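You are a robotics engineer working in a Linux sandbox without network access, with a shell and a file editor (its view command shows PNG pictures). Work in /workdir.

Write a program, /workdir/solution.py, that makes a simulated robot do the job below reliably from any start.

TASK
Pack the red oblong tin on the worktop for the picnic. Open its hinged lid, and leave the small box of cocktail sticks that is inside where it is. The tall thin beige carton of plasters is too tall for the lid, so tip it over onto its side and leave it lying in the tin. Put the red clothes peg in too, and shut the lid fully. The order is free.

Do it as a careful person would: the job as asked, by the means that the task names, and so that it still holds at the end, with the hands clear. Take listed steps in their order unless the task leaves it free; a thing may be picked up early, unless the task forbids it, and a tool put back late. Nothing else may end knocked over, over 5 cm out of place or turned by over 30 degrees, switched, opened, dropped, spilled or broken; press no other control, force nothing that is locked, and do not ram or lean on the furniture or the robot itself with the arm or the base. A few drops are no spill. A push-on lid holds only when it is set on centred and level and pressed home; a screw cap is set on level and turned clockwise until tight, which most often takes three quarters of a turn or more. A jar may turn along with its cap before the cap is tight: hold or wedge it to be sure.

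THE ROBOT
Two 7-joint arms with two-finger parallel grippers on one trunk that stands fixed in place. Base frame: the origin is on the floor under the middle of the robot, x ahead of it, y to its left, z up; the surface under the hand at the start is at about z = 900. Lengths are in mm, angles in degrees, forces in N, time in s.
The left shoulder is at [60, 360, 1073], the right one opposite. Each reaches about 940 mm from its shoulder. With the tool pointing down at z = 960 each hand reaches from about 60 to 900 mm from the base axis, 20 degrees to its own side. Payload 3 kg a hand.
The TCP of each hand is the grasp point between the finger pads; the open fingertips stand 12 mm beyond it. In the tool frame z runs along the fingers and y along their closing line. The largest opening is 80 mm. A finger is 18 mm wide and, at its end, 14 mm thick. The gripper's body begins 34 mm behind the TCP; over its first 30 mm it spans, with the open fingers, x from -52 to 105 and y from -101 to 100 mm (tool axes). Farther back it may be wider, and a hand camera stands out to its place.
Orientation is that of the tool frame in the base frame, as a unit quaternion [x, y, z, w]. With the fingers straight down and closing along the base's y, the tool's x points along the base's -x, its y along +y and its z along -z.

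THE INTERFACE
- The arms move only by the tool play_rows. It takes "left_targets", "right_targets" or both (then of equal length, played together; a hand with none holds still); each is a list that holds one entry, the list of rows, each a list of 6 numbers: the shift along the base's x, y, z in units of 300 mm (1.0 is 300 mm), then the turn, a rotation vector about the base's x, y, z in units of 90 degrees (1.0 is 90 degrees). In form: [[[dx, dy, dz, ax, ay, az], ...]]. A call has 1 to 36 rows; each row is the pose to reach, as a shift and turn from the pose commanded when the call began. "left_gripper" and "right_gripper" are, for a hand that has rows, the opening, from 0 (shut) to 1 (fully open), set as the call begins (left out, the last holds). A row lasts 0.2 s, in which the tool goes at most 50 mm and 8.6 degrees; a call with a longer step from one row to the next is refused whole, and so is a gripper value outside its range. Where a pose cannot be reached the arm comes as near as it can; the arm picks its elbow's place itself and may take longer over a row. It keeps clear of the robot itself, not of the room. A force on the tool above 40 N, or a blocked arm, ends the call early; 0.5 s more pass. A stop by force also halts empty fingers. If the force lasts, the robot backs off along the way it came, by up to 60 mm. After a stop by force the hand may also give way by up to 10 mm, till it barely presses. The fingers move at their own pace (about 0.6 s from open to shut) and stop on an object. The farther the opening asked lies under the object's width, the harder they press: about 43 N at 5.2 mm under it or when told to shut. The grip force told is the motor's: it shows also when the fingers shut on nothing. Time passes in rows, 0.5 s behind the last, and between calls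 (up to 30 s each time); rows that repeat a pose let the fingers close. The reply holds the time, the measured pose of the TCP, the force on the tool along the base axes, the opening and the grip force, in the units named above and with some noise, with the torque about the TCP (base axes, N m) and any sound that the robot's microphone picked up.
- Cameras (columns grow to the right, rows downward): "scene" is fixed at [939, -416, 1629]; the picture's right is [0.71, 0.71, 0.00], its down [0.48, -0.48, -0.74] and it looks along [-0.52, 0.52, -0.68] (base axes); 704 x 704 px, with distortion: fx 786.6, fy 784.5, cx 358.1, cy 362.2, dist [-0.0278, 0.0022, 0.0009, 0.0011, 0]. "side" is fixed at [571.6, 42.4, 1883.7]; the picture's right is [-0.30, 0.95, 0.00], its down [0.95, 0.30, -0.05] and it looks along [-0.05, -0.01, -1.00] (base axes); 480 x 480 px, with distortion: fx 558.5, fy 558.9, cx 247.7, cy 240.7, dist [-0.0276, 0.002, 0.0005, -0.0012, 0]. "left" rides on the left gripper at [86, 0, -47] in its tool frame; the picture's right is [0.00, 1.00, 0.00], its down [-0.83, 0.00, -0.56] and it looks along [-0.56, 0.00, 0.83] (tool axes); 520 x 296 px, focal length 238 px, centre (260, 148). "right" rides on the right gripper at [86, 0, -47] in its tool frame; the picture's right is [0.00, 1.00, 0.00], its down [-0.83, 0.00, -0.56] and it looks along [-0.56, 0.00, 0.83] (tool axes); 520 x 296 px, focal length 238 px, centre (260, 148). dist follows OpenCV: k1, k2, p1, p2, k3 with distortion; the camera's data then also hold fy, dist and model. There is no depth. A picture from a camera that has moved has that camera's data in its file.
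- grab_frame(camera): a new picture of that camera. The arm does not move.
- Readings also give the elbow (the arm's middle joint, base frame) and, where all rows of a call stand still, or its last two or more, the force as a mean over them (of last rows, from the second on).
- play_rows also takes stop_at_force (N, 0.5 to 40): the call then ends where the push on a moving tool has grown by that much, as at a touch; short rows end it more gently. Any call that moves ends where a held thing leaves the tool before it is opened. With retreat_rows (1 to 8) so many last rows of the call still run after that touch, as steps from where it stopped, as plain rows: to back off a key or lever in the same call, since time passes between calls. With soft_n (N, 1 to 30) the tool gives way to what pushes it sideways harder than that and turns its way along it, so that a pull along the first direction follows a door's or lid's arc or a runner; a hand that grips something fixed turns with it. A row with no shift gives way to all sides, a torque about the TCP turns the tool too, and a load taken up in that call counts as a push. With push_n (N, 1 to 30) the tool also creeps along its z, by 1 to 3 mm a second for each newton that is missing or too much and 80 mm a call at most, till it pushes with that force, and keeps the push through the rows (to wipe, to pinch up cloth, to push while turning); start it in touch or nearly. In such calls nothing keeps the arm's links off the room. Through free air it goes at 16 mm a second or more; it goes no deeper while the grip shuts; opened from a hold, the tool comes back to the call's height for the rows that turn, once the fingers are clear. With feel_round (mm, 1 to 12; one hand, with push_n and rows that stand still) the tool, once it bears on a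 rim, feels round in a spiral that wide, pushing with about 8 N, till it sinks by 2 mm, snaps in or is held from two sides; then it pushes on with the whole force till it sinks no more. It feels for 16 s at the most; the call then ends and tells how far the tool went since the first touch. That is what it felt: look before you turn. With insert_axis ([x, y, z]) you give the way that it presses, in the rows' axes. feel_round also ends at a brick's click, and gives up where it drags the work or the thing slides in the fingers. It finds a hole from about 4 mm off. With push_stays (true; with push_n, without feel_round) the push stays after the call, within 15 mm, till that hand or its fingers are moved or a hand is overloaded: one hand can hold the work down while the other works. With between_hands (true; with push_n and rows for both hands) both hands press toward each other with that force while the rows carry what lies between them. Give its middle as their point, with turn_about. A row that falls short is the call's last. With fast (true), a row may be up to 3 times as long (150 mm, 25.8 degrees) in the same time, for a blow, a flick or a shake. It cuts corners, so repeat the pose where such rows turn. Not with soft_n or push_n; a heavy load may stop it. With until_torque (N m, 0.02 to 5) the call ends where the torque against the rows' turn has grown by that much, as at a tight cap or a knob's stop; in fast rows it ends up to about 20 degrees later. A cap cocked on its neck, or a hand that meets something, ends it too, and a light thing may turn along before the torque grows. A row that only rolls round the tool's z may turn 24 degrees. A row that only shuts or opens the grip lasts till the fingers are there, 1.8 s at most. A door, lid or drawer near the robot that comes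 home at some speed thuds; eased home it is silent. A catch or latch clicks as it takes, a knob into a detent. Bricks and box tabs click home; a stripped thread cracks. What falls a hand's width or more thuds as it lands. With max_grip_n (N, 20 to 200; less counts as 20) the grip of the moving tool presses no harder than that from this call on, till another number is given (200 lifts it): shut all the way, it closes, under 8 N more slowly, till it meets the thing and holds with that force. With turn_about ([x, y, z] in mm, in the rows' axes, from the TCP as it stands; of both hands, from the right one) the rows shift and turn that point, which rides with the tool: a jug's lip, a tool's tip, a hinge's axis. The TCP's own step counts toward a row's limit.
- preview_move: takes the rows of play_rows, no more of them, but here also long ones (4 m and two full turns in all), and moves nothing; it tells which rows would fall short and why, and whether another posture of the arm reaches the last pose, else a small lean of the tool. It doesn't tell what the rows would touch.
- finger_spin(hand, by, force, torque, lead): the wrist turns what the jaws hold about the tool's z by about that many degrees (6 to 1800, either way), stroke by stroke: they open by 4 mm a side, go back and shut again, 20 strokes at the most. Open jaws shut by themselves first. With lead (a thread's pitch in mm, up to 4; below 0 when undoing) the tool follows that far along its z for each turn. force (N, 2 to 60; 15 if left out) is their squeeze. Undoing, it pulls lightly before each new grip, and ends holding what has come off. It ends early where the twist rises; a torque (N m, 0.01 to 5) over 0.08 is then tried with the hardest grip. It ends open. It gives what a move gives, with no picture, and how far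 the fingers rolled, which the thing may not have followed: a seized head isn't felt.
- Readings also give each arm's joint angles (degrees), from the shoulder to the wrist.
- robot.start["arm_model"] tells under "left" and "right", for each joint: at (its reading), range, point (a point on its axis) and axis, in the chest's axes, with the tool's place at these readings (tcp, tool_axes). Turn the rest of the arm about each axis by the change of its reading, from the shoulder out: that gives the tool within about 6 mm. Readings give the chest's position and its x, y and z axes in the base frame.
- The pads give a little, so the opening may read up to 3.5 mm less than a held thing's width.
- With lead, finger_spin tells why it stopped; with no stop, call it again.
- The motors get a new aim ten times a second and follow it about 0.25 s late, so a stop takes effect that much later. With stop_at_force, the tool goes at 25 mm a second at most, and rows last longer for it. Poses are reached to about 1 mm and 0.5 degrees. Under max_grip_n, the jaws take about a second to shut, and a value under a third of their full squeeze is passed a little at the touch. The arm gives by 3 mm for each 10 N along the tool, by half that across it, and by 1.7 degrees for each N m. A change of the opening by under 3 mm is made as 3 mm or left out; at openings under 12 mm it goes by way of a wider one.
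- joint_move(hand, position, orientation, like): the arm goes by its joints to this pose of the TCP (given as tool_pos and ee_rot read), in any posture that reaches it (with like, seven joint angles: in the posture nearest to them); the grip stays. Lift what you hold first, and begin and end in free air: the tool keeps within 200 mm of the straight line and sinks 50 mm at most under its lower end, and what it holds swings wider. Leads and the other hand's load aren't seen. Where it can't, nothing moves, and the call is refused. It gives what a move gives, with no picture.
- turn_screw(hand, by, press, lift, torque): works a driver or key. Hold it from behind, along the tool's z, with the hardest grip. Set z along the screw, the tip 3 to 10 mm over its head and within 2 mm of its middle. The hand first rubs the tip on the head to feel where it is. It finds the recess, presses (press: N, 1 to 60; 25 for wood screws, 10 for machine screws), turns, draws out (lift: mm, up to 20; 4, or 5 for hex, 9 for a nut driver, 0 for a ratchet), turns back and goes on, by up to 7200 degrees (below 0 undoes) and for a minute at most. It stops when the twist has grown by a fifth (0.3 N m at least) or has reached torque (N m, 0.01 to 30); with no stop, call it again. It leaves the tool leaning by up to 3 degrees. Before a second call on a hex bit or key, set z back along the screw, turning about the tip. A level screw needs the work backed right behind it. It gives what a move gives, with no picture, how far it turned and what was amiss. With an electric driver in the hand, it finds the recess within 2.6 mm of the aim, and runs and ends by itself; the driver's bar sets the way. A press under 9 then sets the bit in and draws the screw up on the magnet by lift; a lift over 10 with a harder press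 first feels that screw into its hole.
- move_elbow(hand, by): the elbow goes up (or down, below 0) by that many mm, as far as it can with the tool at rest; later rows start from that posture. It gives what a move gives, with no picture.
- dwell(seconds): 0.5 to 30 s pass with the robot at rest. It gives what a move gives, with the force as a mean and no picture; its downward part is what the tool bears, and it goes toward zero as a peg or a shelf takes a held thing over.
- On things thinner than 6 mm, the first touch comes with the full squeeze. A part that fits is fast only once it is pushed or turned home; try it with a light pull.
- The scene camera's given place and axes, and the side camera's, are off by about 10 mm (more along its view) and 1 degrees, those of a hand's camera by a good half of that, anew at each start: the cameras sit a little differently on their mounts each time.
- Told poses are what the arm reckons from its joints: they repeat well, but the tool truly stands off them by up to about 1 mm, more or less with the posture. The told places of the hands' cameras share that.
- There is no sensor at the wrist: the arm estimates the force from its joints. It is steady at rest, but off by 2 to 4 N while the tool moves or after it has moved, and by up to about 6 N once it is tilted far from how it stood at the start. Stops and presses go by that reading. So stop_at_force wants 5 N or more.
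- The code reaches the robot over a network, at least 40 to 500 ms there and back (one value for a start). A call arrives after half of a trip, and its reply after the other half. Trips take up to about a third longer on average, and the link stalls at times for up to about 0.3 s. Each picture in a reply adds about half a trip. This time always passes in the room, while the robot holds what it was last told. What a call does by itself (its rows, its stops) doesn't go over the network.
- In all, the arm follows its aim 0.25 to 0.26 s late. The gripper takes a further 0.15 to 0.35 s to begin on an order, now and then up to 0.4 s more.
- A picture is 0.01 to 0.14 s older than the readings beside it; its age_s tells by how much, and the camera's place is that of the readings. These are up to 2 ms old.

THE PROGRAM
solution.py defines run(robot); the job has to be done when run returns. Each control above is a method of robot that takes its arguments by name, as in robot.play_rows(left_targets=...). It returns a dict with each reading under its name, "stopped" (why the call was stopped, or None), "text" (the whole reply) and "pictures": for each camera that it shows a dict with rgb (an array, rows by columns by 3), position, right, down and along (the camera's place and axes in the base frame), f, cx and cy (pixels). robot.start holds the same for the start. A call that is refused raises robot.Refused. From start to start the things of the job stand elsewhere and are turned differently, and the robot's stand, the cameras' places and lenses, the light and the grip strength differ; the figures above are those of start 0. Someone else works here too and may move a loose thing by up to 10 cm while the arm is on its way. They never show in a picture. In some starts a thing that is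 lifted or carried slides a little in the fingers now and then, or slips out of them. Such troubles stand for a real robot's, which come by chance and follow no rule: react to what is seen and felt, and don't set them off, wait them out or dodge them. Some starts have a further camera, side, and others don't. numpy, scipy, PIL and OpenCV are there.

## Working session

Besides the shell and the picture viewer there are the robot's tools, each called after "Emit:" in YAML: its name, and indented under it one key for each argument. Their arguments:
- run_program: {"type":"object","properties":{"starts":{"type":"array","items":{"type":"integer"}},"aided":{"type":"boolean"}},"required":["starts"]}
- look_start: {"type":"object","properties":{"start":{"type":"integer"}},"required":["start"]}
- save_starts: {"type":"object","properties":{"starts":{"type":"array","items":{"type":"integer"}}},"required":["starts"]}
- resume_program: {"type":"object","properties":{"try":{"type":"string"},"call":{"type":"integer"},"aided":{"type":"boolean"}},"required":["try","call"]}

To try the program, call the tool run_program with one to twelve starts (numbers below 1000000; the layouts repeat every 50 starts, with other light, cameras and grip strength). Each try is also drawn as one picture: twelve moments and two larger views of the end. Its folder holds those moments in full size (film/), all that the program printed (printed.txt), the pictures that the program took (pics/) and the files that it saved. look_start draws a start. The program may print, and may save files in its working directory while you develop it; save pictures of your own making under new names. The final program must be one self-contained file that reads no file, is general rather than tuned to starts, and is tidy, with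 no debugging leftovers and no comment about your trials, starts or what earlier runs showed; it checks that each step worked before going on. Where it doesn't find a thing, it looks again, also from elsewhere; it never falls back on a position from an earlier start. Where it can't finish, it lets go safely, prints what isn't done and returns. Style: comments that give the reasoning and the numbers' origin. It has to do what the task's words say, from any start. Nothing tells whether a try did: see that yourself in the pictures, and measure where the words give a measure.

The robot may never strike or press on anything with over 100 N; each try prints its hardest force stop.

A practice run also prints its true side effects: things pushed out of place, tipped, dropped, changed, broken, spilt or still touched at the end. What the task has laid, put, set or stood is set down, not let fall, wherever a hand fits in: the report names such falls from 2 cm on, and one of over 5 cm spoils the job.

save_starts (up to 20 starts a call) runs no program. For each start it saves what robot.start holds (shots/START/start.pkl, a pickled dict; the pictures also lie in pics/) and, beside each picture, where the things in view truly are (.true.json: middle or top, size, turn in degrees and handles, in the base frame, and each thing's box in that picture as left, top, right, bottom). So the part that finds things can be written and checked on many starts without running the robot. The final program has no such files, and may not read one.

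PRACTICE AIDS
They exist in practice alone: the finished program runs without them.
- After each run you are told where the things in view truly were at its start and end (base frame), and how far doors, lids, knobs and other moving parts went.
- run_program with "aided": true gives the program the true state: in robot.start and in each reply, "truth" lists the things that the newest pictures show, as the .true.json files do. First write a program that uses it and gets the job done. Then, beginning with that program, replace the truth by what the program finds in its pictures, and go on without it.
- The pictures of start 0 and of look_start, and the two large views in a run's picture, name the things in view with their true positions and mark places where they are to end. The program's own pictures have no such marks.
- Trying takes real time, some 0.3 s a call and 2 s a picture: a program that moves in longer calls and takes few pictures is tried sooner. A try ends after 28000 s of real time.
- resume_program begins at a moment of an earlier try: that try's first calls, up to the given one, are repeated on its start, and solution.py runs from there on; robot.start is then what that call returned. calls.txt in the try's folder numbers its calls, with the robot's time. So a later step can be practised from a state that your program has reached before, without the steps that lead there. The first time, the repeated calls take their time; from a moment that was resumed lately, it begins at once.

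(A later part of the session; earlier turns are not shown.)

```bash
cd /workdir && cat parts/60_plan.py; cat dev.py t5.py plan_all.sh t6.py
```

```text
# ---------------------------------------------------------------- planning

class Scene(namedtuple("Scene", "front back tin angle things")):
    """What is known: the free strip of worktop, the tin, its lid's angle, the loose things."""

    def without(self, *names):
        return self._replace(things={n: t for n, t in self.things.items() if n not in names})

    def having(self, name, thing):
        return self._replace(things={**self.things, name: thing})

    def tin_solids(self):
        return [apply(self.tin, BODY), apply(lid_pose(self.tin, self.angle), LID)]

    def in_tin(self, thing):
        x, y, _ = (inverse(self.tin) @ thing.pose)[:3, 3]
        return abs(x) < 65 and abs(y) < 90

    def room_boxes(self):
        """The back row has clear glasses, which pictures hardly show, so it counts as steps
        all along: the mugs' handles, then the height of the jug, then the appliances."""
        steps = [(shift(self.back + x + 300, 0, TOP), (600, 3000, 2 * z)) for x, z in ((-20, 88), (5, 111), (110, 320))]
        return [(shift(700, 0, TOP - 100), (2000, 3000, 200)), *steps]

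    def tin_boxes(self):
        lid = lid_pose(self.tin, self.angle)
        boxes = [(lid @ shift(z=(RIM + LID_TOP) / 2), (130, 180, LID_TOP - RIM)), (lid @ shift(71, 0, 84), TAB)]
        for s in (-1, 1):
            boxes += [(self.tin @ shift(64 * s, 0, RIM / 2), (2, 180, RIM)),
                      (self.tin @ shift(0, 88.5 * s, RIM / 2), (130, 3, RIM))]
        return boxes

    def boxes(self):
        """All that is in the way, the worktop first."""
        return self.room_boxes() + self.tin_boxes() + list(self.things.values())


# reach and hold are the tool's pose in the thing's frame before and after the fingers shut.
Grasp = namedtuple("Grasp", "reach hold opening width cost")
Move = namedtuple("Move", "hand grasp goal")
STAND_OFF = shift(z=-70)        # from there, what the fingers aim at is in the picture's middle
PLAY = 10.0                     # the fingers open by this much to let go


def carton_grasps(size, tipping):
    """15 mm inside the top. For tipping, at a corner and leaning, so as to stay
    above the worktop through a quarter turn."""
    z = max(size[2] / 2 - 15, 19 - size[2] / 2)
    ways = (grid([size[0] / 2 - 15], (30, 45, 60), (0, 180), (0, 180)) if tipping else
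            grid((0, 18, -18, 36, -36), (0, 10, -10, 20, -20), (0, 180), [0]))
    poses = turn(Z, ways[:, 3]) @ shift(ways[:, 0], 0, z) @ leaning(ways[:, 1], ways[:, 2])
    costs = abs(ways[:, 1] - 45) / 3 if tipping else abs(ways[:, 0]) / 4 + abs(ways[:, 1]) / 2
    return [Grasp(p, p, min(size[1] + 35, 80), size[1], c) for p, c in zip(poses, costs)]


def low_grip(x, lean, flip):
    """A grip on the peg with the fingertips' lowest corner 1.5 mm over the worktop."""
    height = 1.5 + 12 * np.cos(np.radians(lean)) + 9 * abs(np.sin(np.radians(lean)))
    return shift(x, 0, height - PEG[2] / 2) @ leaning(lean, flip)


def peg_grasps(packing):
    """The palm is longer than the tin, so the fingertips stay 35 mm above its floor. For
    packing, the peg is thus taken by its jaws with the tool leaning, and then hangs down.
    Where room is short it may be taken askew (it turns as the fingers shut) or end to end."""
    if packing:
        return [Grasp(low_grip(-28, -lean, 180), low_grip(-28, -lean, 180), 36, 10, 0) for lean in (31, 26, 20)]
    grasps = []
    for lean, flip in grid((0, 20, -20), (0, 180)):
        grip, lengthwise = low_grip(0, lean, flip), turn(Z, 90) @ low_grip(0, lean, flip)
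        grasps += [Grasp(shift(-8) @ turn(Z, askew) @ grip, shift(-8) @ grip, 40 + 0.6 * abs(askew), 13,
                         abs(lean) / 4 + abs(askew) / 2) for askew in (0, 25, -25, 50, -50)]
        grasps.append(Grasp(lengthwise, lengthwise, 80, PEG[0], 60 + abs(lean) / 4))
    return grasps


def packing_goals(scene, name):
    """Poses in the tin and their costs. The open lid leaves the palm room only along the
    hinge, so both things lie across the tin: the carton at the end away from the sticks,
    the peg between the two, its far end on the floor so that it has under 2 cm to sink."""
    sticks = scene.things.get("sticks")
    side = np.sign((inverse(scene.tin) @ sticks.pose)[1, 3]) if sticks else 0
    if name == "carton":
        return scene.tin @ placed(0, -35 * side, FLOOR + ON_SIDE[2] / 2, np.array([0, 180])), np.zeros(2)
    x, y, hang = grid((14, 24), side * np.array([22, 14, 28]), (31, 36, 42, 48)).T
    z = FLOOR + PEG[0] / 2 * np.sin(np.radians(hang)) + PEG[2] / 2 * np.cos(np.radians(hang))
    return scene.tin @ shift(x, y, z) @ turn(Y, hang), 2 * (hang - 31) + abs(y - 22 * side) / 2


def lowering(scene, goal, size):
    """How far a thing comes straight down onto its goal: from 15 mm above worktop or rim."""
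    thing = Thing(goal, size)
    return 15 + (TOP + RIM - solid(thing)[:, 2].min() if scene.in_tin(thing) else 5)


def end_costs(scene, name, hand, grasp, poses, taking):
    """How awkward it is to take a thing from, or put it at, each pose; inf where it can't be done."""
    worktop, *others = scene.without(name).boxes()
    tools = (poses @ (grasp.reach if taking else grasp.hold))[:, None]
    rises = shift(z=np.linspace(0, lowering(scene, poses[0], scene.things[name].size), 4))
    ways = np.concatenate([rises @ tools, tools @ shift(z=np.linspace(0, STAND_OFF[2, 3], 4)[1:])], 1)
    spare = ease(hand, ways).min(1)
    costs, near = np.full(len(poses), np.inf), spare > 0
    if near.any():
        balls = hand_balls(grasp.opening if taking else grasp.width + PLAY)
        rooms = clearance(hand, ways[near], balls, others)
        fits = (rooms.min(1) > 2) & (clearance(hand, ways[near, 0], balls, [worktop]) > 1)
        costs[near] = np.where(fits, np.maximum(25 - spare[near], 0) + 2 * np.maximum(12 - rooms[:, 1:].min(1), 0), np.inf)
    return costs


def carrying(scene, name, hand, start, held, goal, highest):
    """A route for a held thing to above its goal. What slips out shouldn't fall far or
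    off the worktop, so it goes as low as it can, and never beyond the front edge."""
    balls = np.vstack([hand_balls(held.size[1]), thing_balls(held)])
    end = shift(z=lowering(scene, goal, held.size)) @ goal @ inverse(held.pose)
    heights = np.arange(min(start[2, 3], end[2, 3]), highest, 25)
    return route(hand, start, end, balls, scene.without(name).boxes(), heights, scene.front + 30)


def whole_way(scene, name, move, highest):
    """The tool's poses through a move, or None if the thing can't be carried there."""
    hand, grasp, goal = move
    thing = scene.things[name]
    taken = thing.pose @ grasp.reach
    legs = carrying(scene, name, hand, shift(z=20) @ taken, Thing(inverse(grasp.hold), thing.size), goal, highest)
    if legs is None:
        return None
    return [taken @ STAND_OFF, taken, *legs[1][::4], legs[2][-1], goal @ grasp.hold, goal @ grasp.hold @ STAND_OFF]


def best_first(offers, count):
    """The cheapest possible few of each hand's (cost, move, ...); alike moves fail alike."""
    offers = sorted((o for o in offers if o[0] < np.inf), key=lambda o: o[0])
    return sorted((o for hand in SIDE for o in [o for o in offers if o[1].hand == hand][:count]), key=lambda o: o[0])


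def when_packing(scene, name):
    """The scene as it will be when a thing goes in: the lid open, the carton before the peg."""
    return scene if scene.angle > 60 else scene._replace(angle=OPEN).without(*["carton"] * (name == "peg"))


def packing_ends(scene, name):
    """For each hand and grasp that can put the thing into the tin, the best goal."""
    goals, goal_costs = packing_goals(scene, name)
    offers = []
    for hand, grasp in itertools.product(SIDE, peg_grasps(True) if name == "peg" else carton_grasps(ON_SIDE, False)):
        costs = goal_costs + grasp.cost + end_costs(scene, name, hand, grasp, goals, False)
        offers += [(costs[i], Move(hand, grasp, goals[i])) for i in np.argsort(costs)[:1 if name == "peg" else 2]]
    return best_first(offers, 10)


def plan_packing(scene, name, highest, reachable):
    """A move that takes a thing from where it is into the tin, or None."""
    scene = when_packing(scene, name)
    pose, size = scene.things[name]
    if size in (ON_SIDE, PEG):
        offers = [(cost + end_costs(scene, name, move.hand, move.grasp, pose[None], True)[0], move)
                  for cost, move in packing_ends(scene, name)]
        for _, move in best_first(offers, 2):
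            way = whole_way(scene, name, move, highest)
            if way and reachable(move.hand, way):
                return move
    return None


def free_spots(scene, name):
    """Places on the worktop with room round them, those on the way to the tin first."""
    spots = grid(np.arange(scene.front + 75, scene.back - 70, 45), np.arange(-480, 481, 40), [TOP + 10])
    spots = spots[gap(spots[:, None], 0, scene.without(name).boxes()[1:]) > 65]
    length = sum(k * np.linalg.norm((spots - p[:3, 3])[:, :2], axis=1)
                 for k, p in ((1, scene.things[name].pose), (1.3, scene.tin)))
    return spots[np.argsort(length + np.maximum(scene.front + 120 - spots[:, 0], 0))]


def plan_setting_out(scene, name, highest, reachable):
    """A move on the worktop after which a thing can be packed, or None. It tips the carton
    onto its narrow side (a flat one first onto its end), turns a thing or hands it over."""
    pose, size = scene.things[name]
    tipping = size in (UPRIGHT, FLAT)
    after = size[::-1] if tipping else size
    takes = best_first([(grasp.cost + end_costs(scene, name, hand, grasp, pose[None], True)[0], Move(hand, grasp, None))
                        for grasp in (peg_grasps(False) if size == PEG else carton_grasps(size, tipping))
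                        for hand in SIDE], 8)
    later = when_packing(scene, name).having(name, Thing(pose, after))
    packs = packing_ends(later, name) if size != FLAT else [(0, Move(take.hand, None, None)) for _, take in takes[:1]]
    tried = 0
    for x, y, _ in free_spots(scene, name) if takes and packs else ():
        rests = placed(x, y, TOP + after[2] / 2, np.arange(0, 360, 22.5))
        room = gap(apply(rests, thing_balls(Thing(np.eye(4), after))[:, :3]), 5, scene.without(name).boxes()[1:])
        onward = np.array([cost + (end_costs(later, name, pack.hand, pack.grasp, rests, True) if pack.grasp else 0 * room)
                           for cost, pack in packs]) + np.where(room > 35, 0, np.inf)
        offers = []
        for cost, (hand, grasp, _) in takes if onward.min() < np.inf else ():
            # Tipping brings the grasped side to the top.
            goals = rests @ turn(Y, -90) @ turn(Z, 180 * (grasp.hold[0, 3] < 0)) if tipping else rests
            costs = (cost + onward.min(0) + 10 * np.linalg.norm(goals[:, :3, 1] - pose[:3, 1], axis=1)
                     + end_costs(scene, name, hand, grasp, goals, False))
            i = np.argmin(costs)
            offers.append((costs[i], Move(hand, grasp, goals[i]), Thing(rests[i], after), packs[np.argmin(onward[:, i])][1]))
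        for _, move, rest, pack in best_first(offers, 1):
            way = whole_way(scene, name, move, highest)
            if way and (size == FLAT or whole_way(later.having(name, rest), name, pack, highest)) and reachable(move.hand, way):
                return move
            tried += 1
        if tried > 40:
            break
    return None


def lid_way(tin, lean, flip, start, end):
    """The tool's poses as it leads the tab from one angle to another, 3 degrees a row.

    The tab juts 12 mm from the lid's edge, 130.5 mm from the hinge. The fingers pinch
    its sides 6 mm from their tips and keep 2.5 mm off that edge: when the lid is down
    with their 9 mm of half width, when it is up with their tips."""
    angles = np.linspace(start, end, int(abs(end - start) / 3) + 2)
    grips = lid_pose(tin, angles) @ shift(76.5 - 3 * angles / OPEN, 0, 84)
    tools = tin @ leaning(lean, flip) @ shift(z=np.full(len(angles), -6))
    tools[:, :3, 3] += grips[:, :3, 3] - tin[:3, 3]
    return tools


def plan_lid(scene, end, reachable):
    """The hand, lean and flip with which to turn the lid to an angle."""
    found = []
    others = scene.room_boxes() + list(scene.things.values())
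    for hand, (lean, flip) in itertools.product(SIDE, grid((-20, -10, 0, 10, 20, 30), (0, 180))):
        way = lid_way(scene.tin, lean, flip, scene.angle, end)
        way = np.concatenate([way[:1] @ STAND_OFF, way[::4], way[-1:], way[-1:] @ shift(z=-25)])
        spare, room = ease(hand, way).min(), clearance(hand, way, hand_balls(45), others).min()
        over_lid = gap(apply(way[[1, -2]], PALM[:, :3]), PALM[:, 3], scene._replace(angle=0).tin_boxes()).min()
        if spare > 0 and min(room, over_lid) > 5 and np.ptp(last_joint(hand, way)) < 90:
            found.append((max(30 - spare, 0) + max(20 - min(room, over_lid), 0) + abs(lean + 5) / 2, hand, lean, flip, way))
    for _, hand, lean, flip, way in sorted(found, key=lambda f: f[0]):
        if reachable(hand, way):
            return hand, lean, flip
    raise GiveUp("neither hand reaches the lid's tab")


import glob, pickle, json, time, sys, os, numpy as np, cv2
np.set_printoptions(precision=2, suppress=True, linewidth=200)
src=''.join(open(f).read() for f in sorted(glob.glob('/workdir/parts/*.py'))).rstrip()+'\n'
open('/workdir/main.py','w').write(src)
from main import *
import main as M, gt
IDS=[0,3,4,7,10,13,16,22,30,33,34,39]
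def survey(i):
    return [View(h,p,80) for h,p,t in pickle.load(open(f'/workdir/runs/006_start{i}/views.pkl','rb'))]
def calibrated(i):
    v=survey(i); m=pickle.load(open(f'/workdir/my/mounts{i}.pkl','rb'))
    for x in v: x.pose=x.told@m[x.hand]
    return v
def true_scene(i):
    T=gt.things(i); t=T['crackers tin']; c=T['fabric plasters box']; p=T['clothes peg']
    pc=apply(placed(*p['centre'],p['yaw']),np.array([[0,-4.3,0]]))[0]
    return placed(*t['centre'][:2],TOP,t['yaw']-90), Thing(placed(*c['centre'],c['yaw']),UPRIGHT), Thing(placed(pc[0],pc[1],905.5,p['yaw']),PEG)
def draw(v,solids,img=None,sc=1):
    im=np.ascontiguousarray(v.rgb[...,::-1].astype(np.uint8)) if img is None else np.repeat(np.nan_to_num(np.clip(img,0,1)*255,nan=100).astype(np.uint8)[...,None],3,2)
    im=cv2.resize(im,None,fx=sc,fy=sc,interpolation=cv2.INTER_LINEAR)
    for s in solids:
        cv2.polylines(im,[cv2.convexHull(np.round(np.clip((v.project(s)+.5)*sc-.5,-9999,9999)*8).astype(np.int32))],True,(0,255,0),1,cv2.LINE_AA,3)
    return im
def sheet(ims,cols,out='my/a.png'):
    H=max(i.shape[0] for i in ims); W=max(i.shape[1] for i in ims)
    ims=[cv2.copyMakeBorder(i,0,H-i.shape[0],0,W-i.shape[1],0) for i in ims]
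    while len(ims)%cols: ims.append(ims[0]*0)
    cv2.imwrite(out,np.vstack([np.hstack(ims[i:i+cols]) for i in range(0,len(ims),cols)]))
def err(a,b,sym=360):
    d=a[:3,3]-b[:3,3]; return '(%.1f %.1f %.1f°)'%(d[0],d[1],(heading(a)-heading(b)+sym/2)%sym-sym/2)
from dev import *
def scene_of(i):
    tin,c,p=true_scene(i); T=gt.things(i)
    d=pickle.load(open('my/d.pkl','rb'))[i]
    return Scene(512+d,800+d,tin,0.,{'carton':c,'peg':p})
ok=lambda h,w:True
def desc(m):
    if m is None: return 'NONE'
    t=m.goal@m.grasp.hold; return '%s c%.0f (%.0f %.0f) lean%.0f'%(m.hand[0],m.grasp.cost,*m.goal[:2,3],np.degrees(np.arccos(-t[2,2])))
def top(sc,n,m): return max(p[2,3] for p in whole_way(sc,n,m,1250)[2:-2])
if __name__=='__main__':
  for i in map(int,sys.argv[1:]):
    try: sc=scene_of(i)
    except KeyError as e: print(i,'no truth',e); continue
    t0=time.time(); out='%d tin(%.0f %.0f %.0f)'%(i,*sc.tin[:2,3],heading(sc.tin))
    for n in('carton','peg'):
        for hi in (1110,1230):
            if plan_packing(sc,n,hi,ok): break
            m=plan_setting_out(sc,n,hi,ok)
            if m:
                out+=' | set %s %s z%.0f'%(n,desc(m),top(sc,n,m)); sz=sc.things[n].size
                if sz==UPRIGHT:
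                    y=m.goal[:3,1]; sc=sc.having(n,Thing(placed(*m.goal[:3,3],np.degrees(np.arctan2(y[1],y[0]))-90),ON_SIDE))
                else: sc=sc.having(n,Thing(m.goal,sz))
                break
        else: out+=' | SET %s FAILS'%n
    try: out+=' | lid %s %d %d'%plan_lid(sc,OPEN,ok)
    except GiveUp: out+=' | LID FAILS'
    for sd in (1,-1):
        s2=sc._replace(angle=OPEN).having('sticks',Thing(sc.tin@shift(0,64*sd,16.5),STICKS))
        for n in('carton','peg'):
            m=plan_packing(s2,n,1230,ok); out+=' | %s'%n[0]+(' %s c%.0f l%.0f z%.0f'%(m.hand[0],m.grasp.cost if n=='carton' else np.degrees(np.arccos(m.goal[2,2])),np.degrees(np.arccos(min(1,-(m.goal@m.grasp.hold)[2,2]))),top(s2,n,m)) if m else ' NONE')
            if m: s2=s2.having(n,Thing(m.goal,s2.things[n].size))
    print(out,'%.0fs'%(time.time()-t0),flush=True)
export OMP_NUM_THREADS=1; python3 -c "import dev"; (timeout 550 python3 t5.py $(seq 0 2 39) > my/p0.txt 2>&1 & sleep 2; timeout 550 python3 t5.py $(seq 1 2 39) > my/p1.txt 2>&1; wait); sort -n my/p0.txt my/p1.txt > my/p.txt
from t5 import *
NAMES=['table','handles','jug','tall','lid','tab','back','right','front','left']
def why(sc,name,grasps,poses,taking):
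    boxes=sc.without(name).boxes(); nm=NAMES+[n for n in sc.things if n!=name]; out=[]
    for hand in SIDE:
        best=(-999,)
        for g in grasps:
            tools=(poses@(g.reach if taking else g.hold))[:,None]
            rises=shift(z=np.linspace(0,lowering(sc,poses[0],sc.things[name].size),4))
            ways=np.concatenate([rises@tools,tools@shift(z=np.linspace(0,-70,4)[1:])],1)
            e=ease(hand,ways).min(1); balls=hand_balls(g.opening if taking else g.width+PLAY)
            for i in np.flatnonzero(e>-25):
                c=np.array([clearance(hand,ways[i],balls,[b]).min() for b in boxes[1:]]); sc_=min(e[i],c.min()-2)
                if sc_>best[0]:
                    F,b=wrist_frame(hand,ways[i,:,:3,3],ways[i,:,:3,2])
                    best=(sc_,'reach%.0f j7 %.0f'%(spare_reach(hand,F).min(),last_joint(hand,ways[i,0])),nm[1+c.argmin()],round(c.min()),'lean%.0f'%np.degrees(np.arccos(min(1,-ways[i,0,2,2]))))
        out.append('%s %.0f %s'%(hand[0],best[0],' '.join(map(str,best[1:]))))
    return ' | '.join(out)
for i in map(int,sys.argv[1:]):
    sc=scene_of(i); print(i,'tin',sc.tin[:2,3],round(heading(sc.tin)),'back',sc.back)
    c=sc.things['carton']; p=sc.things['peg']
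    o=why(sc,'carton',carton_grasps(UPRIGHT,True),c.pose[None],True)
    if all(float(x.split()[1])<=0 for x in o.split('|')): print('  take carton',c.pose[:2,3],o)
    o=why(sc,'peg',peg_grasps(False),p.pose[None],True)
    if all(float(x.split()[1])<=0 for x in o.split('|')): print('  take peg',p.pose[:2,3],round(heading(p.pose)),o)
    for sd in (1,-1):
        s2=sc._replace(angle=OPEN,things={'sticks':Thing(sc.tin@shift(0,64*sd,16.5),STICKS)})
        for n,t,G in (('carton',Thing(c.pose,ON_SIDE),carton_grasps(ON_SIDE,False)),('peg',p,peg_grasps(True))):
            s3=s2.having(n,t); o=why(s3,n,G,packing_goals(s3,n)[0],False)
            if all(float(x.split()[1])<=0 for x in o.split('|')): print('  put',n,sd,o)
```

View /workdir/start0/pics/000_scene.png

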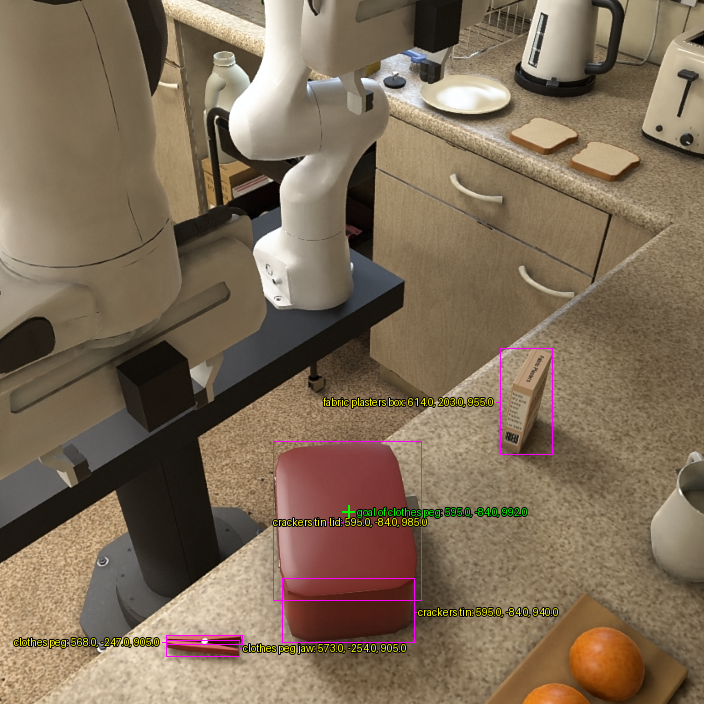

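```bash
cd /workdir && cat my/p.txt | cut -c1-220; cat x_lib.py; cat solution.py; cat gt.py; cat t3.py
```

```text
0 tin(595 -84 52) | set carton l c0 (632 80) lean45 z1025 | set peg r c5 (632 -280) lean20 z961 | lid left 0 180 | c l c0 l0 z1050 | p r c31 l5 z1086 | c l c0 l0 z1050 | p NONE 2s
1 tin(703 23 -175) | set carton l c5 (677 200) lean60 z1015 | set peg r c18 (677 -160) lean20 z1036 | lid left 20 180 | c l c0 l0 z1050 | p r c31 l0 z1042 | c l c0 l0 z1050 | p r c31 l5 z1042 2s
2 tin(626 -14 -96) | set carton l c5 (677 -280) lean60 z1100 | set peg r c18 (632 -160) lean20 z986 | lid left -10 0 | c r c0 l0 z1050 | p r c31 l0 z1061 | c r c0 l0 z1050 | p r c31 l0 z1061 12s
3 tin(698 -178 67) | SET carton FAILS | SET peg FAILS | lid right 0 0 | c NONE | p NONE | c NONE | p NONE 0s
4 tin(566 -116 -164) | set carton l c0 (677 120) lean45 z1025 | lid right -10 180 | c l c0 l0 z1100 | p r c31 l0 z1042 | c l c0 l0 z1100 | p r c31 l0 z1086 5s
5 tin(590 23 -171) | set carton l c5 (587 200) lean30 z1050 | lid left 0 0 | c r c4 l0 z1100 | p r c31 l0 z1086 | c r c4 l0 z1125 | p r c31 l0 z1086 3s
6 tin(707 175 -84) | set carton l c5 (682 -240) lean30 z1100 | SET peg FAILS | lid left -10 0 | c l c19 l20 z1075 | p NONE | c NONE | p NONE 9s
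7 tin(656 -20 77) | set carton r c0 (682 120) lean45 z1015 | set peg r c30 (682 240) lean20 z1036 | lid right -10 0 | c l c0 l0 z1050 | p l c31 l0 z1042 | c l c0 l0 z1050 | p l c31 l0 z1042 2s
8 tin(628 70 -146) | set carton l c0 (632 280) lean45 z1025 | SET peg FAILS | lid left 0 0 | c l c0 l0 z1050 | p NONE | c l c0 l0 z1075 | p NONE 3s
9 tin(562 -197 -6) | set carton l c5 (632 -40) lean60 z1015 | lid right 0 0 | c r c5 l10 z1075 | p r c31 l5 z1042 | c l c0 l0 z1050 | p r c36 l5 z1046 2s
10 tin(682 -53 15) | set carton l c5 (632 120) lean60 z1015 | SET peg FAILS | lid right -10 0 | c NONE | p NONE | c l c0 l0 z1075 | p NONE 2s
11 tin(597 67 7) | set carton l c5 (677 240) lean60 z1025 | set peg r c30 (632 -120) lean20 z961 | lid left 0 0 | c l c9 l0 z1050 | p r c36 l5 z1061 | c l c5 l10 z1050 | p r c36 l5 z1046 2s
12 tin(576 58 -176) | set carton l c0 (677 240) lean45 z1025 | lid left 0 0 | c l c0 l0 z1050 | p r c31 l0 z1086 | c l c0 l0 z1125 | p r c31 l0 z1086 3s
13 tin(593 -261 172) | set carton l c5 (632 -80) lean60 z1015 | set peg r c18 (632 -480) lean20 z936 | lid right -10 0 | c r c0 l0 z1050 | p r c31 l0 z1061 | c r c0 l0 z1100 | p r c31 l0 z1111 2s
14 tin(627 34 36) | set carton l c0 (682 200) lean45 z1015 | lid left 0 0 | c l c5 l10 z1050 | p r c31 l5 z1042 | c l c0 l0 z1050 | p r c31 l5 z1042 2s
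15 tin(614 -118 -85) | set carton r c5 (632 -280) lean60 z1075 | SET peg FAILS | lid right -10 180 | c r c0 l0 z1050 | p NONE | c r c0 l0 z1050 | p NONE 9s
16 tin(682 -39 -122) | set carton r c0 (682 -320) lean45 z1100 | SET peg FAILS | lid right 20 180 | c r c0 l0 z1050 | p NONE | c r c0 l0 z1050 | p NONE 13s
17 tin(660 -53 -86) | set carton l c5 (682 -200) lean60 z1100 | set peg l c30 (682 120) lean20 z1036 | lid left -10 0 | c r c0 l0 z1050 | p r c31 l5 z1161 | c r c0 l0 z1050 | p r c31 l5 z1161 9s
18 tin(659 58 172) | set carton l c0 (677 240) lean45 z1050 | lid left 10 0 | c l c0 l0 z1050 | p r c31 l5 z1042 | c l c0 l0 z1050 | p r c36 l16 z1045 2s
19 tin(670 -54 -101) | set carton l c0 (682 -200) lean45 z1100 | lid left -10 0 | c r c0 l0 z1050 | p r c31 l0 z1042 | c r c0 l0 z1050 | p r c31 l0 z1042 8s
20 tin(663 69 -18) | set carton l c5 (632 240) lean30 z1015 | lid left -10 0 | c l c5 l10 z1100 | p NONE | c l c14 l10 z1075 | p r c31 l5 z1042 2s
21 tin(577 46 -173) | set carton r c5 (632 280) lean60 z1015 | lid left 0 0 | c l c0 l0 z1175 | p r c31 l0 z1042 | c l c0 l0 z1100 | p r c31 l0 z1042 4s
22 tin(653 -20 -122) | set carton l c5 (587 160) lean30 z1075 | SET peg FAILS | lid left 0 0 | c l c14 l10 z1175 | p NONE | c l c14 l10 z1100 | p NONE 4s
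23 tin(673 104 -55) | set carton l c0 (632 -80) lean45 z1100 | SET peg FAILS | lid left -10 0 | c r c0 l0 z1050 | p NONE | c NONE | p NONE 3s
24 tin(703 33 22) | set carton l c5 (682 200) lean30 z1025 | lid left -10 0 | c l c10 l10 z1050 | p r c31 l5 z1042 | c l c0 l0 z1075 | p r c31 l5 z1061 2s
25 tin(651 38 127) | SET carton FAILS | set peg r c5 (677 -200) lean20 z936 | lid right 20 0 | c NONE | p r c31 l0 z1086 | c NONE | p r c31 l0 z1111 15s
26 tin(566 9 -180) | SET carton FAILS | set peg r c5 (632 -200) lean20 z936 | lid right 0 0 | c NONE | p r c31 l0 z1042 | c NONE | p r c31 l0 z1111 11s
27 tin(639 128 -88) | set carton l c0 (632 -40) lean45 z1125 | set peg r c5 (677 -120) lean20 z936 | lid left 0 0 | c r c0 l0 z1050 | p r c31 l5 z1042 | c l c14 l10 z1050 | p r c31 l5 z1042 9s
28 tin(605 62 145) | set carton l c5 (632 240) lean30 z1025 | set peg l c5 (677 -200) lean20 z936 | lid right 10 0 | c l c0 l0 z1050 | p l c31 l0 z1086 | c l c0 l0 z1050 | p l c31 l0 z1161 6s
29 tin(621 44 -131) | set carton l c0 (677 -160) lean45 z1125 | set peg r c65 (632 -280) lean20 z1011 | lid left -10 0 | c r c0 l0 z1050 | p r c31 l0 z1042 | c r c0 l0 z1050 | p r c31 l0 z1042 10s
30 tin(668 -67 -11) | set carton l c0 (677 120) lean45 z1025 | SET peg FAILS | lid right -10 0 | c l c4 l0 z1075 | p NONE | c l c10 l10 z1050 | p NONE 2s
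31 tin(565 -141 -91) | set carton l c5 (677 40) lean30 z1015 | set peg r c5 (632 -320) lean20 z936 | lid left -10 0 | c r c0 l0 z1100 | p r c31 l0 z1042 | c r c0 l0 z1100 | p r c31 l0 z1042 3s
32 tin(629 -94 -161) | set carton r c5 (632 80) lean60 z1025 | set peg r c5 (677 -280) lean20 z1011 | lid right 0 0 | c l c0 l0 z1050 | p r c31 l0 z1042 | c r c0 l0 z1050 | p r c31 l0 z1042 3s
33 tin(603 -65 47) | set carton l c5 (677 80) lean60 z1025 | lid left -10 180 | c l c0 l0 z1050 | p r c31 l5 z1042 | c l c0 l0 z1050 | p r c31 l5 z1086 3s
34 tin(676 -96 -125) | set carton l c5 (632 120) lean30 z1025 | lid right 10 180 | c r c0 l0 z1100 | p r c36 l5 z1046 | c r c0 l0 z1100 | p r c31 l0 z1042 3s
35 tin(620 -89 -122) | set carton l c5 (632 80) lean60 z1025 | lid left 0 0 | c l c4 l0 z1200 | p r c31 l0 z1042 | c l c4 l0 z1200 | p r c31 l0 z1042 15s
36 tin(661 74 -2) | set carton l c5 (632 240) lean30 z1015 | SET peg FAILS | lid left 0 0 | c l c4 l0 z1050 | p NONE | c l c10 l10 z1050 | p NONE 2s
37 tin(594 -114 132) | set carton l c0 (677 40) lean45 z1025 | set peg r c30 (587 120) lean20 z1036 | lid right -10 0 | c l c0 l0 z1050 | p l c31 l0 z1042 | c l c0 l0 z1050 | p l c31 l0 z1042 4s
38 tin(689 12 19) | set carton r c0 (637 160) lean45 z1025 | lid left -10 0 | c l c5 l10 z1075 | p r c36 l5 z1046 | c l c0 l0 z1050 | p r c36 l5 z1046 2s
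39 tin(637 -119 82) | set carton l c5 (632 40) lean30 z1025 | SET peg FAILS | lid right 0 0 | c l c10 l20 z1050 | p NONE | c l c0 l0 z1050 | p NONE 2s
import numpy as np, cv2, pickle, time
from scipy.spatial.transform import Rotation as Rot
np.set_printoptions(precision=1, suppress=True, linewidth=200)
Z=np.array([0,0,1.])
def unit(v): v=np.array(v,float); return v/np.linalg.norm(v)
def rot(ax,deg): return Rot.from_rotvec(unit(ax)*np.radians(deg)).as_matrix()
def frame(z,x):
    z=unit(z); x=np.array(x,float); x=unit(x-z*(x@z)); return np.column_stack([x,np.cross(z,x),z])
class H:
    def __init__(s,robot):
        s.r=robot; s.last=robot.start; s.cmd={h:s.meas(h) for h in('left','right')}
    def meas(s,h): return np.array(s.last[h+'_tool_pos']),Rot.from_quat(s.last[h+'_ee_rot']).as_matrix()
    def path(s,h,poses,grip=None,**kw):
        p0,R0=s.cmd[h]
        rows=[[*((p-p0)/300),*(Rot.from_matrix(R@R0.T).as_rotvec()/(np.pi/2))] for p,R in poses]
        rows=[[float(v) for v in r] for r in rows]
        a={h+'_targets':[rows]}
        if grip is not None: a[h+'_gripper']=grip/80
        s.last=s.r.play_rows(**a,**kw)
        s.cmd[h]=poses[-1] if not s.last['stopped'] else s.meas(h)
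        return s.last
    def move(s,h,p,R=None,step=40,ang=7,hold=0,**kw):
        p0,R0=s.cmd[h]; R=R0 if R is None else R; p=np.array(p,float)
        rv=Rot.from_matrix(R@R0.T).as_rotvec()
        n=int(max(1,np.ceil(np.linalg.norm(p-p0)/step),np.ceil(np.degrees(np.linalg.norm(rv))/ang)))
        ps=[(p0+(p-p0)*t,Rot.from_rotvec(rv*t).as_matrix()@R0) for t in np.arange(1,n+1)/n]+[(p,R)]*hold
        for i in range(0,len(ps),36):
            r=s.path(h,ps[i:i+36],**kw)
            if r['stopped']: break
        return r
    def show(s,h,tag=''):
        r=s.last; p,R=s.meas(h); pc,Rc=s.cmd[h]
        print(tag,'t',r['time_s'],'p',p,'err',p-pc,round(np.degrees(Rot.from_matrix(R@Rc.T).magnitude()),1),'F',r[h+'_contact_force'],'T',r[h+'_wrist_torque'],'w',r[h+'_width'],r[h+'_grip_force'],r['stopped'])
def truth(r,name):
    t=r['truth']
    t=t['things'] if isinstance(t,dict) else t
    for x in t:
        if x['name']==name and 'centre' in x: return x
import numpy as np, cv2, pickle, time
from scipy.spatial.transform import Rotation as Rot
np.set_printoptions(precision=1, suppress=True, linewidth=200)
Z=np.array([0,0,1.])
def unit(v): v=np.array(v,float); return v/np.linalg.norm(v)
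def rot(ax,deg): return Rot.from_rotvec(unit(ax)*np.radians(deg)).as_matrix()
def frame(z,x):
    z=unit(z); x=np.array(x,float); x=unit(x-z*(x@z)); return np.column_stack([x,np.cross(z,x),z])
class H:
    def __init__(s,robot):
        s.r=robot; s.last=robot.start; s.cmd={h:s.meas(h) for h in('left','right')}
    def meas(s,h): return np.array(s.last[h+'_tool_pos']),Rot.from_quat(s.last[h+'_ee_rot']).as_matrix()
    def path(s,h,poses,grip=None,**kw):
        p0,R0=s.cmd[h]
        rows=[[*((p-p0)/300),*(Rot.from_matrix(R@R0.T).as_rotvec()/(np.pi/2))] for p,R in poses]
        rows=[[float(v) for v in r] for r in rows]
        a={h+'_targets':[rows]}
        if grip is not None: a[h+'_gripper']=grip/80
        s.last=s.r.play_rows(**a,**kw)
        s.cmd[h]=poses[-1] if not s.last['stopped'] else s.meas(h)
        return s.last
    def move(s,h,p,R=None,step=40,ang=7,hold=0,**kw):
        p0,R0=s.cmd[h]; R=R0 if R is None else R; p=np.array(p,float)
        rv=Rot.from_matrix(R@R0.T).as_rotvec()
        n=int(max(1,np.ceil(np.linalg.norm(p-p0)/step),np.ceil(np.degrees(np.linalg.norm(rv))/ang)))
        ps=[(p0+(p-p0)*t,Rot.from_rotvec(rv*t).as_matrix()@R0) for t in np.arange(1,n+1)/n]+[(p,R)]*hold
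        for i in range(0,len(ps),36):
            r=s.path(h,ps[i:i+36],**kw)
            if r['stopped']: break
        return r
    def show(s,h,tag=''):
        r=s.last; p,R=s.meas(h); pc,Rc=s.cmd[h]
        print(tag,'t',r['time_s'],'p',p,'err',p-pc,round(np.degrees(Rot.from_matrix(R@Rc.T).magnitude()),1),'F',r[h+'_contact_force'],'T',r[h+'_wrist_torque'],'w',r[h+'_width'],r[h+'_grip_force'],r['stopped'])
def truth(r,name):
    t=r['truth']
    t=t['things'] if isinstance(t,dict) else t
    for x in t:
        if x['name']==name and 'centre' in x: return x
def d2(a): return np.array([np.cos(np.radians(a)),np.sin(np.radians(a)),0])
def lean(d,t): return -Z*np.cos(np.radians(t))+d*np.sin(np.radians(t))
def run(robot):
    b=H(robot); out=[]
    def go(h,p,R):
        b.cmd[h]=b.meas(h); b.move(h,p,R,step=45,ang=8,hold=1); b.show(h); print('   ',b.last[h+'_joint angles'])
    go('right',[430,-450,1270],frame(-Z,d2(180)))
    for h,s in (('left',1),('right',-1)):
        for p,t,c in (((590,120,1200),0,-125),((560,380,1200),0,180),((640,170,1200),0,90),((650,220,1170),30,0)):
            go(h,np.array(p)*[1,s,1],frame(lean(d2(s*c),t),d2(s*c)))
            r=robot.grab_frame(camera=h); out.append((h,r['pictures'][h],r.get('truth')))
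        if s==1:
            go(h,[520,s*400,1230],frame(-Z,d2(s*90)))
    pickle.dump(out,open('views.pkl','wb'))
import pickle, json, glob, os, numpy as np
def load(i): return pickle.load(open(f'/workdir/shots/{i}/start.pkl','rb'))
def things(i):
    T={}
    for f in glob.glob(f'/workdir/shots/{i}/pics/*.true.json'):
        for t in json.load(open(f))['things']:
            if 'centre' in t: T.setdefault(t['name'],t)
    return T
from dev import *
for i in IDS:
    V=calibrated(i); tin,c,p=true_scene(i); f,b=free_strip(V); area=((f,-560),(b-10,560))
    t0=time.time()
    C=search_tops(V,red_layers,(180,130),TOP+LID_TOP,area,[],2)
    r=[fit(V,tin_layers,lambda x,y,a:[apply(placed(x,y,TOP,a),np.vstack([BODY,LID]))],(x,y,a+90),(1,1,.6)) for x,y,a in C]
    q,s,o=max(r,key=lambda r:r[1]); T=placed(*q[:2],TOP,q[2]); t1=time.time()
    print(i,'tin',err(T,tin,180),'%.2f %.1f'%(s,o),'%.1fs'%(t1-t0),end=' | ')
    H=[apply(T,np.vstack([BODY,LID]))]
    res=[]
    for size in (UPRIGHT,ON_SIDE,FLAT):
        for st in search_tops(V,card_layers,size,TOP+size[2],area,H,3):
            q,s,o=fit(V,card_layers,lambda x,y,a:[apply(placed(x,y,TOP+size[2]/2,a),cuboid(size))],st,(1,1,1.3),H)
            res.append((s,o,size,placed(*q[:2],0,q[2])))
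    res.sort(key=lambda r:-r[0]); t2=time.time()
    print('carton',[(round(float(s),2),round(float(o),1),size[2],err(P,c.pose,180)) for s,o,size,P in res[:2]],'%.1fs'%(t2-t1),end=' | ')
    res=[]
    for x,y,a in search_tops(V,red_layers,(72,16),TOP+11,area,H,2):
        for fl in (0,180):
            q,s,o=fit(V,red_layers,lambda x,y,a:[apply(placed(x,y,TOP+5.5,a),PEG_SHAPE)],(x,y,a+fl),(1,1,1.6),H)
            res.append((s,o,placed(*q[:2],0,q[2])))
    res.sort(key=lambda r:-r[0])
    print('peg',[(round(float(s),2),round(float(o),1),err(P,p.pose)) for s,o,P in (res[0],res[-2])],'%.1fs'%(time.time()-t2))
```

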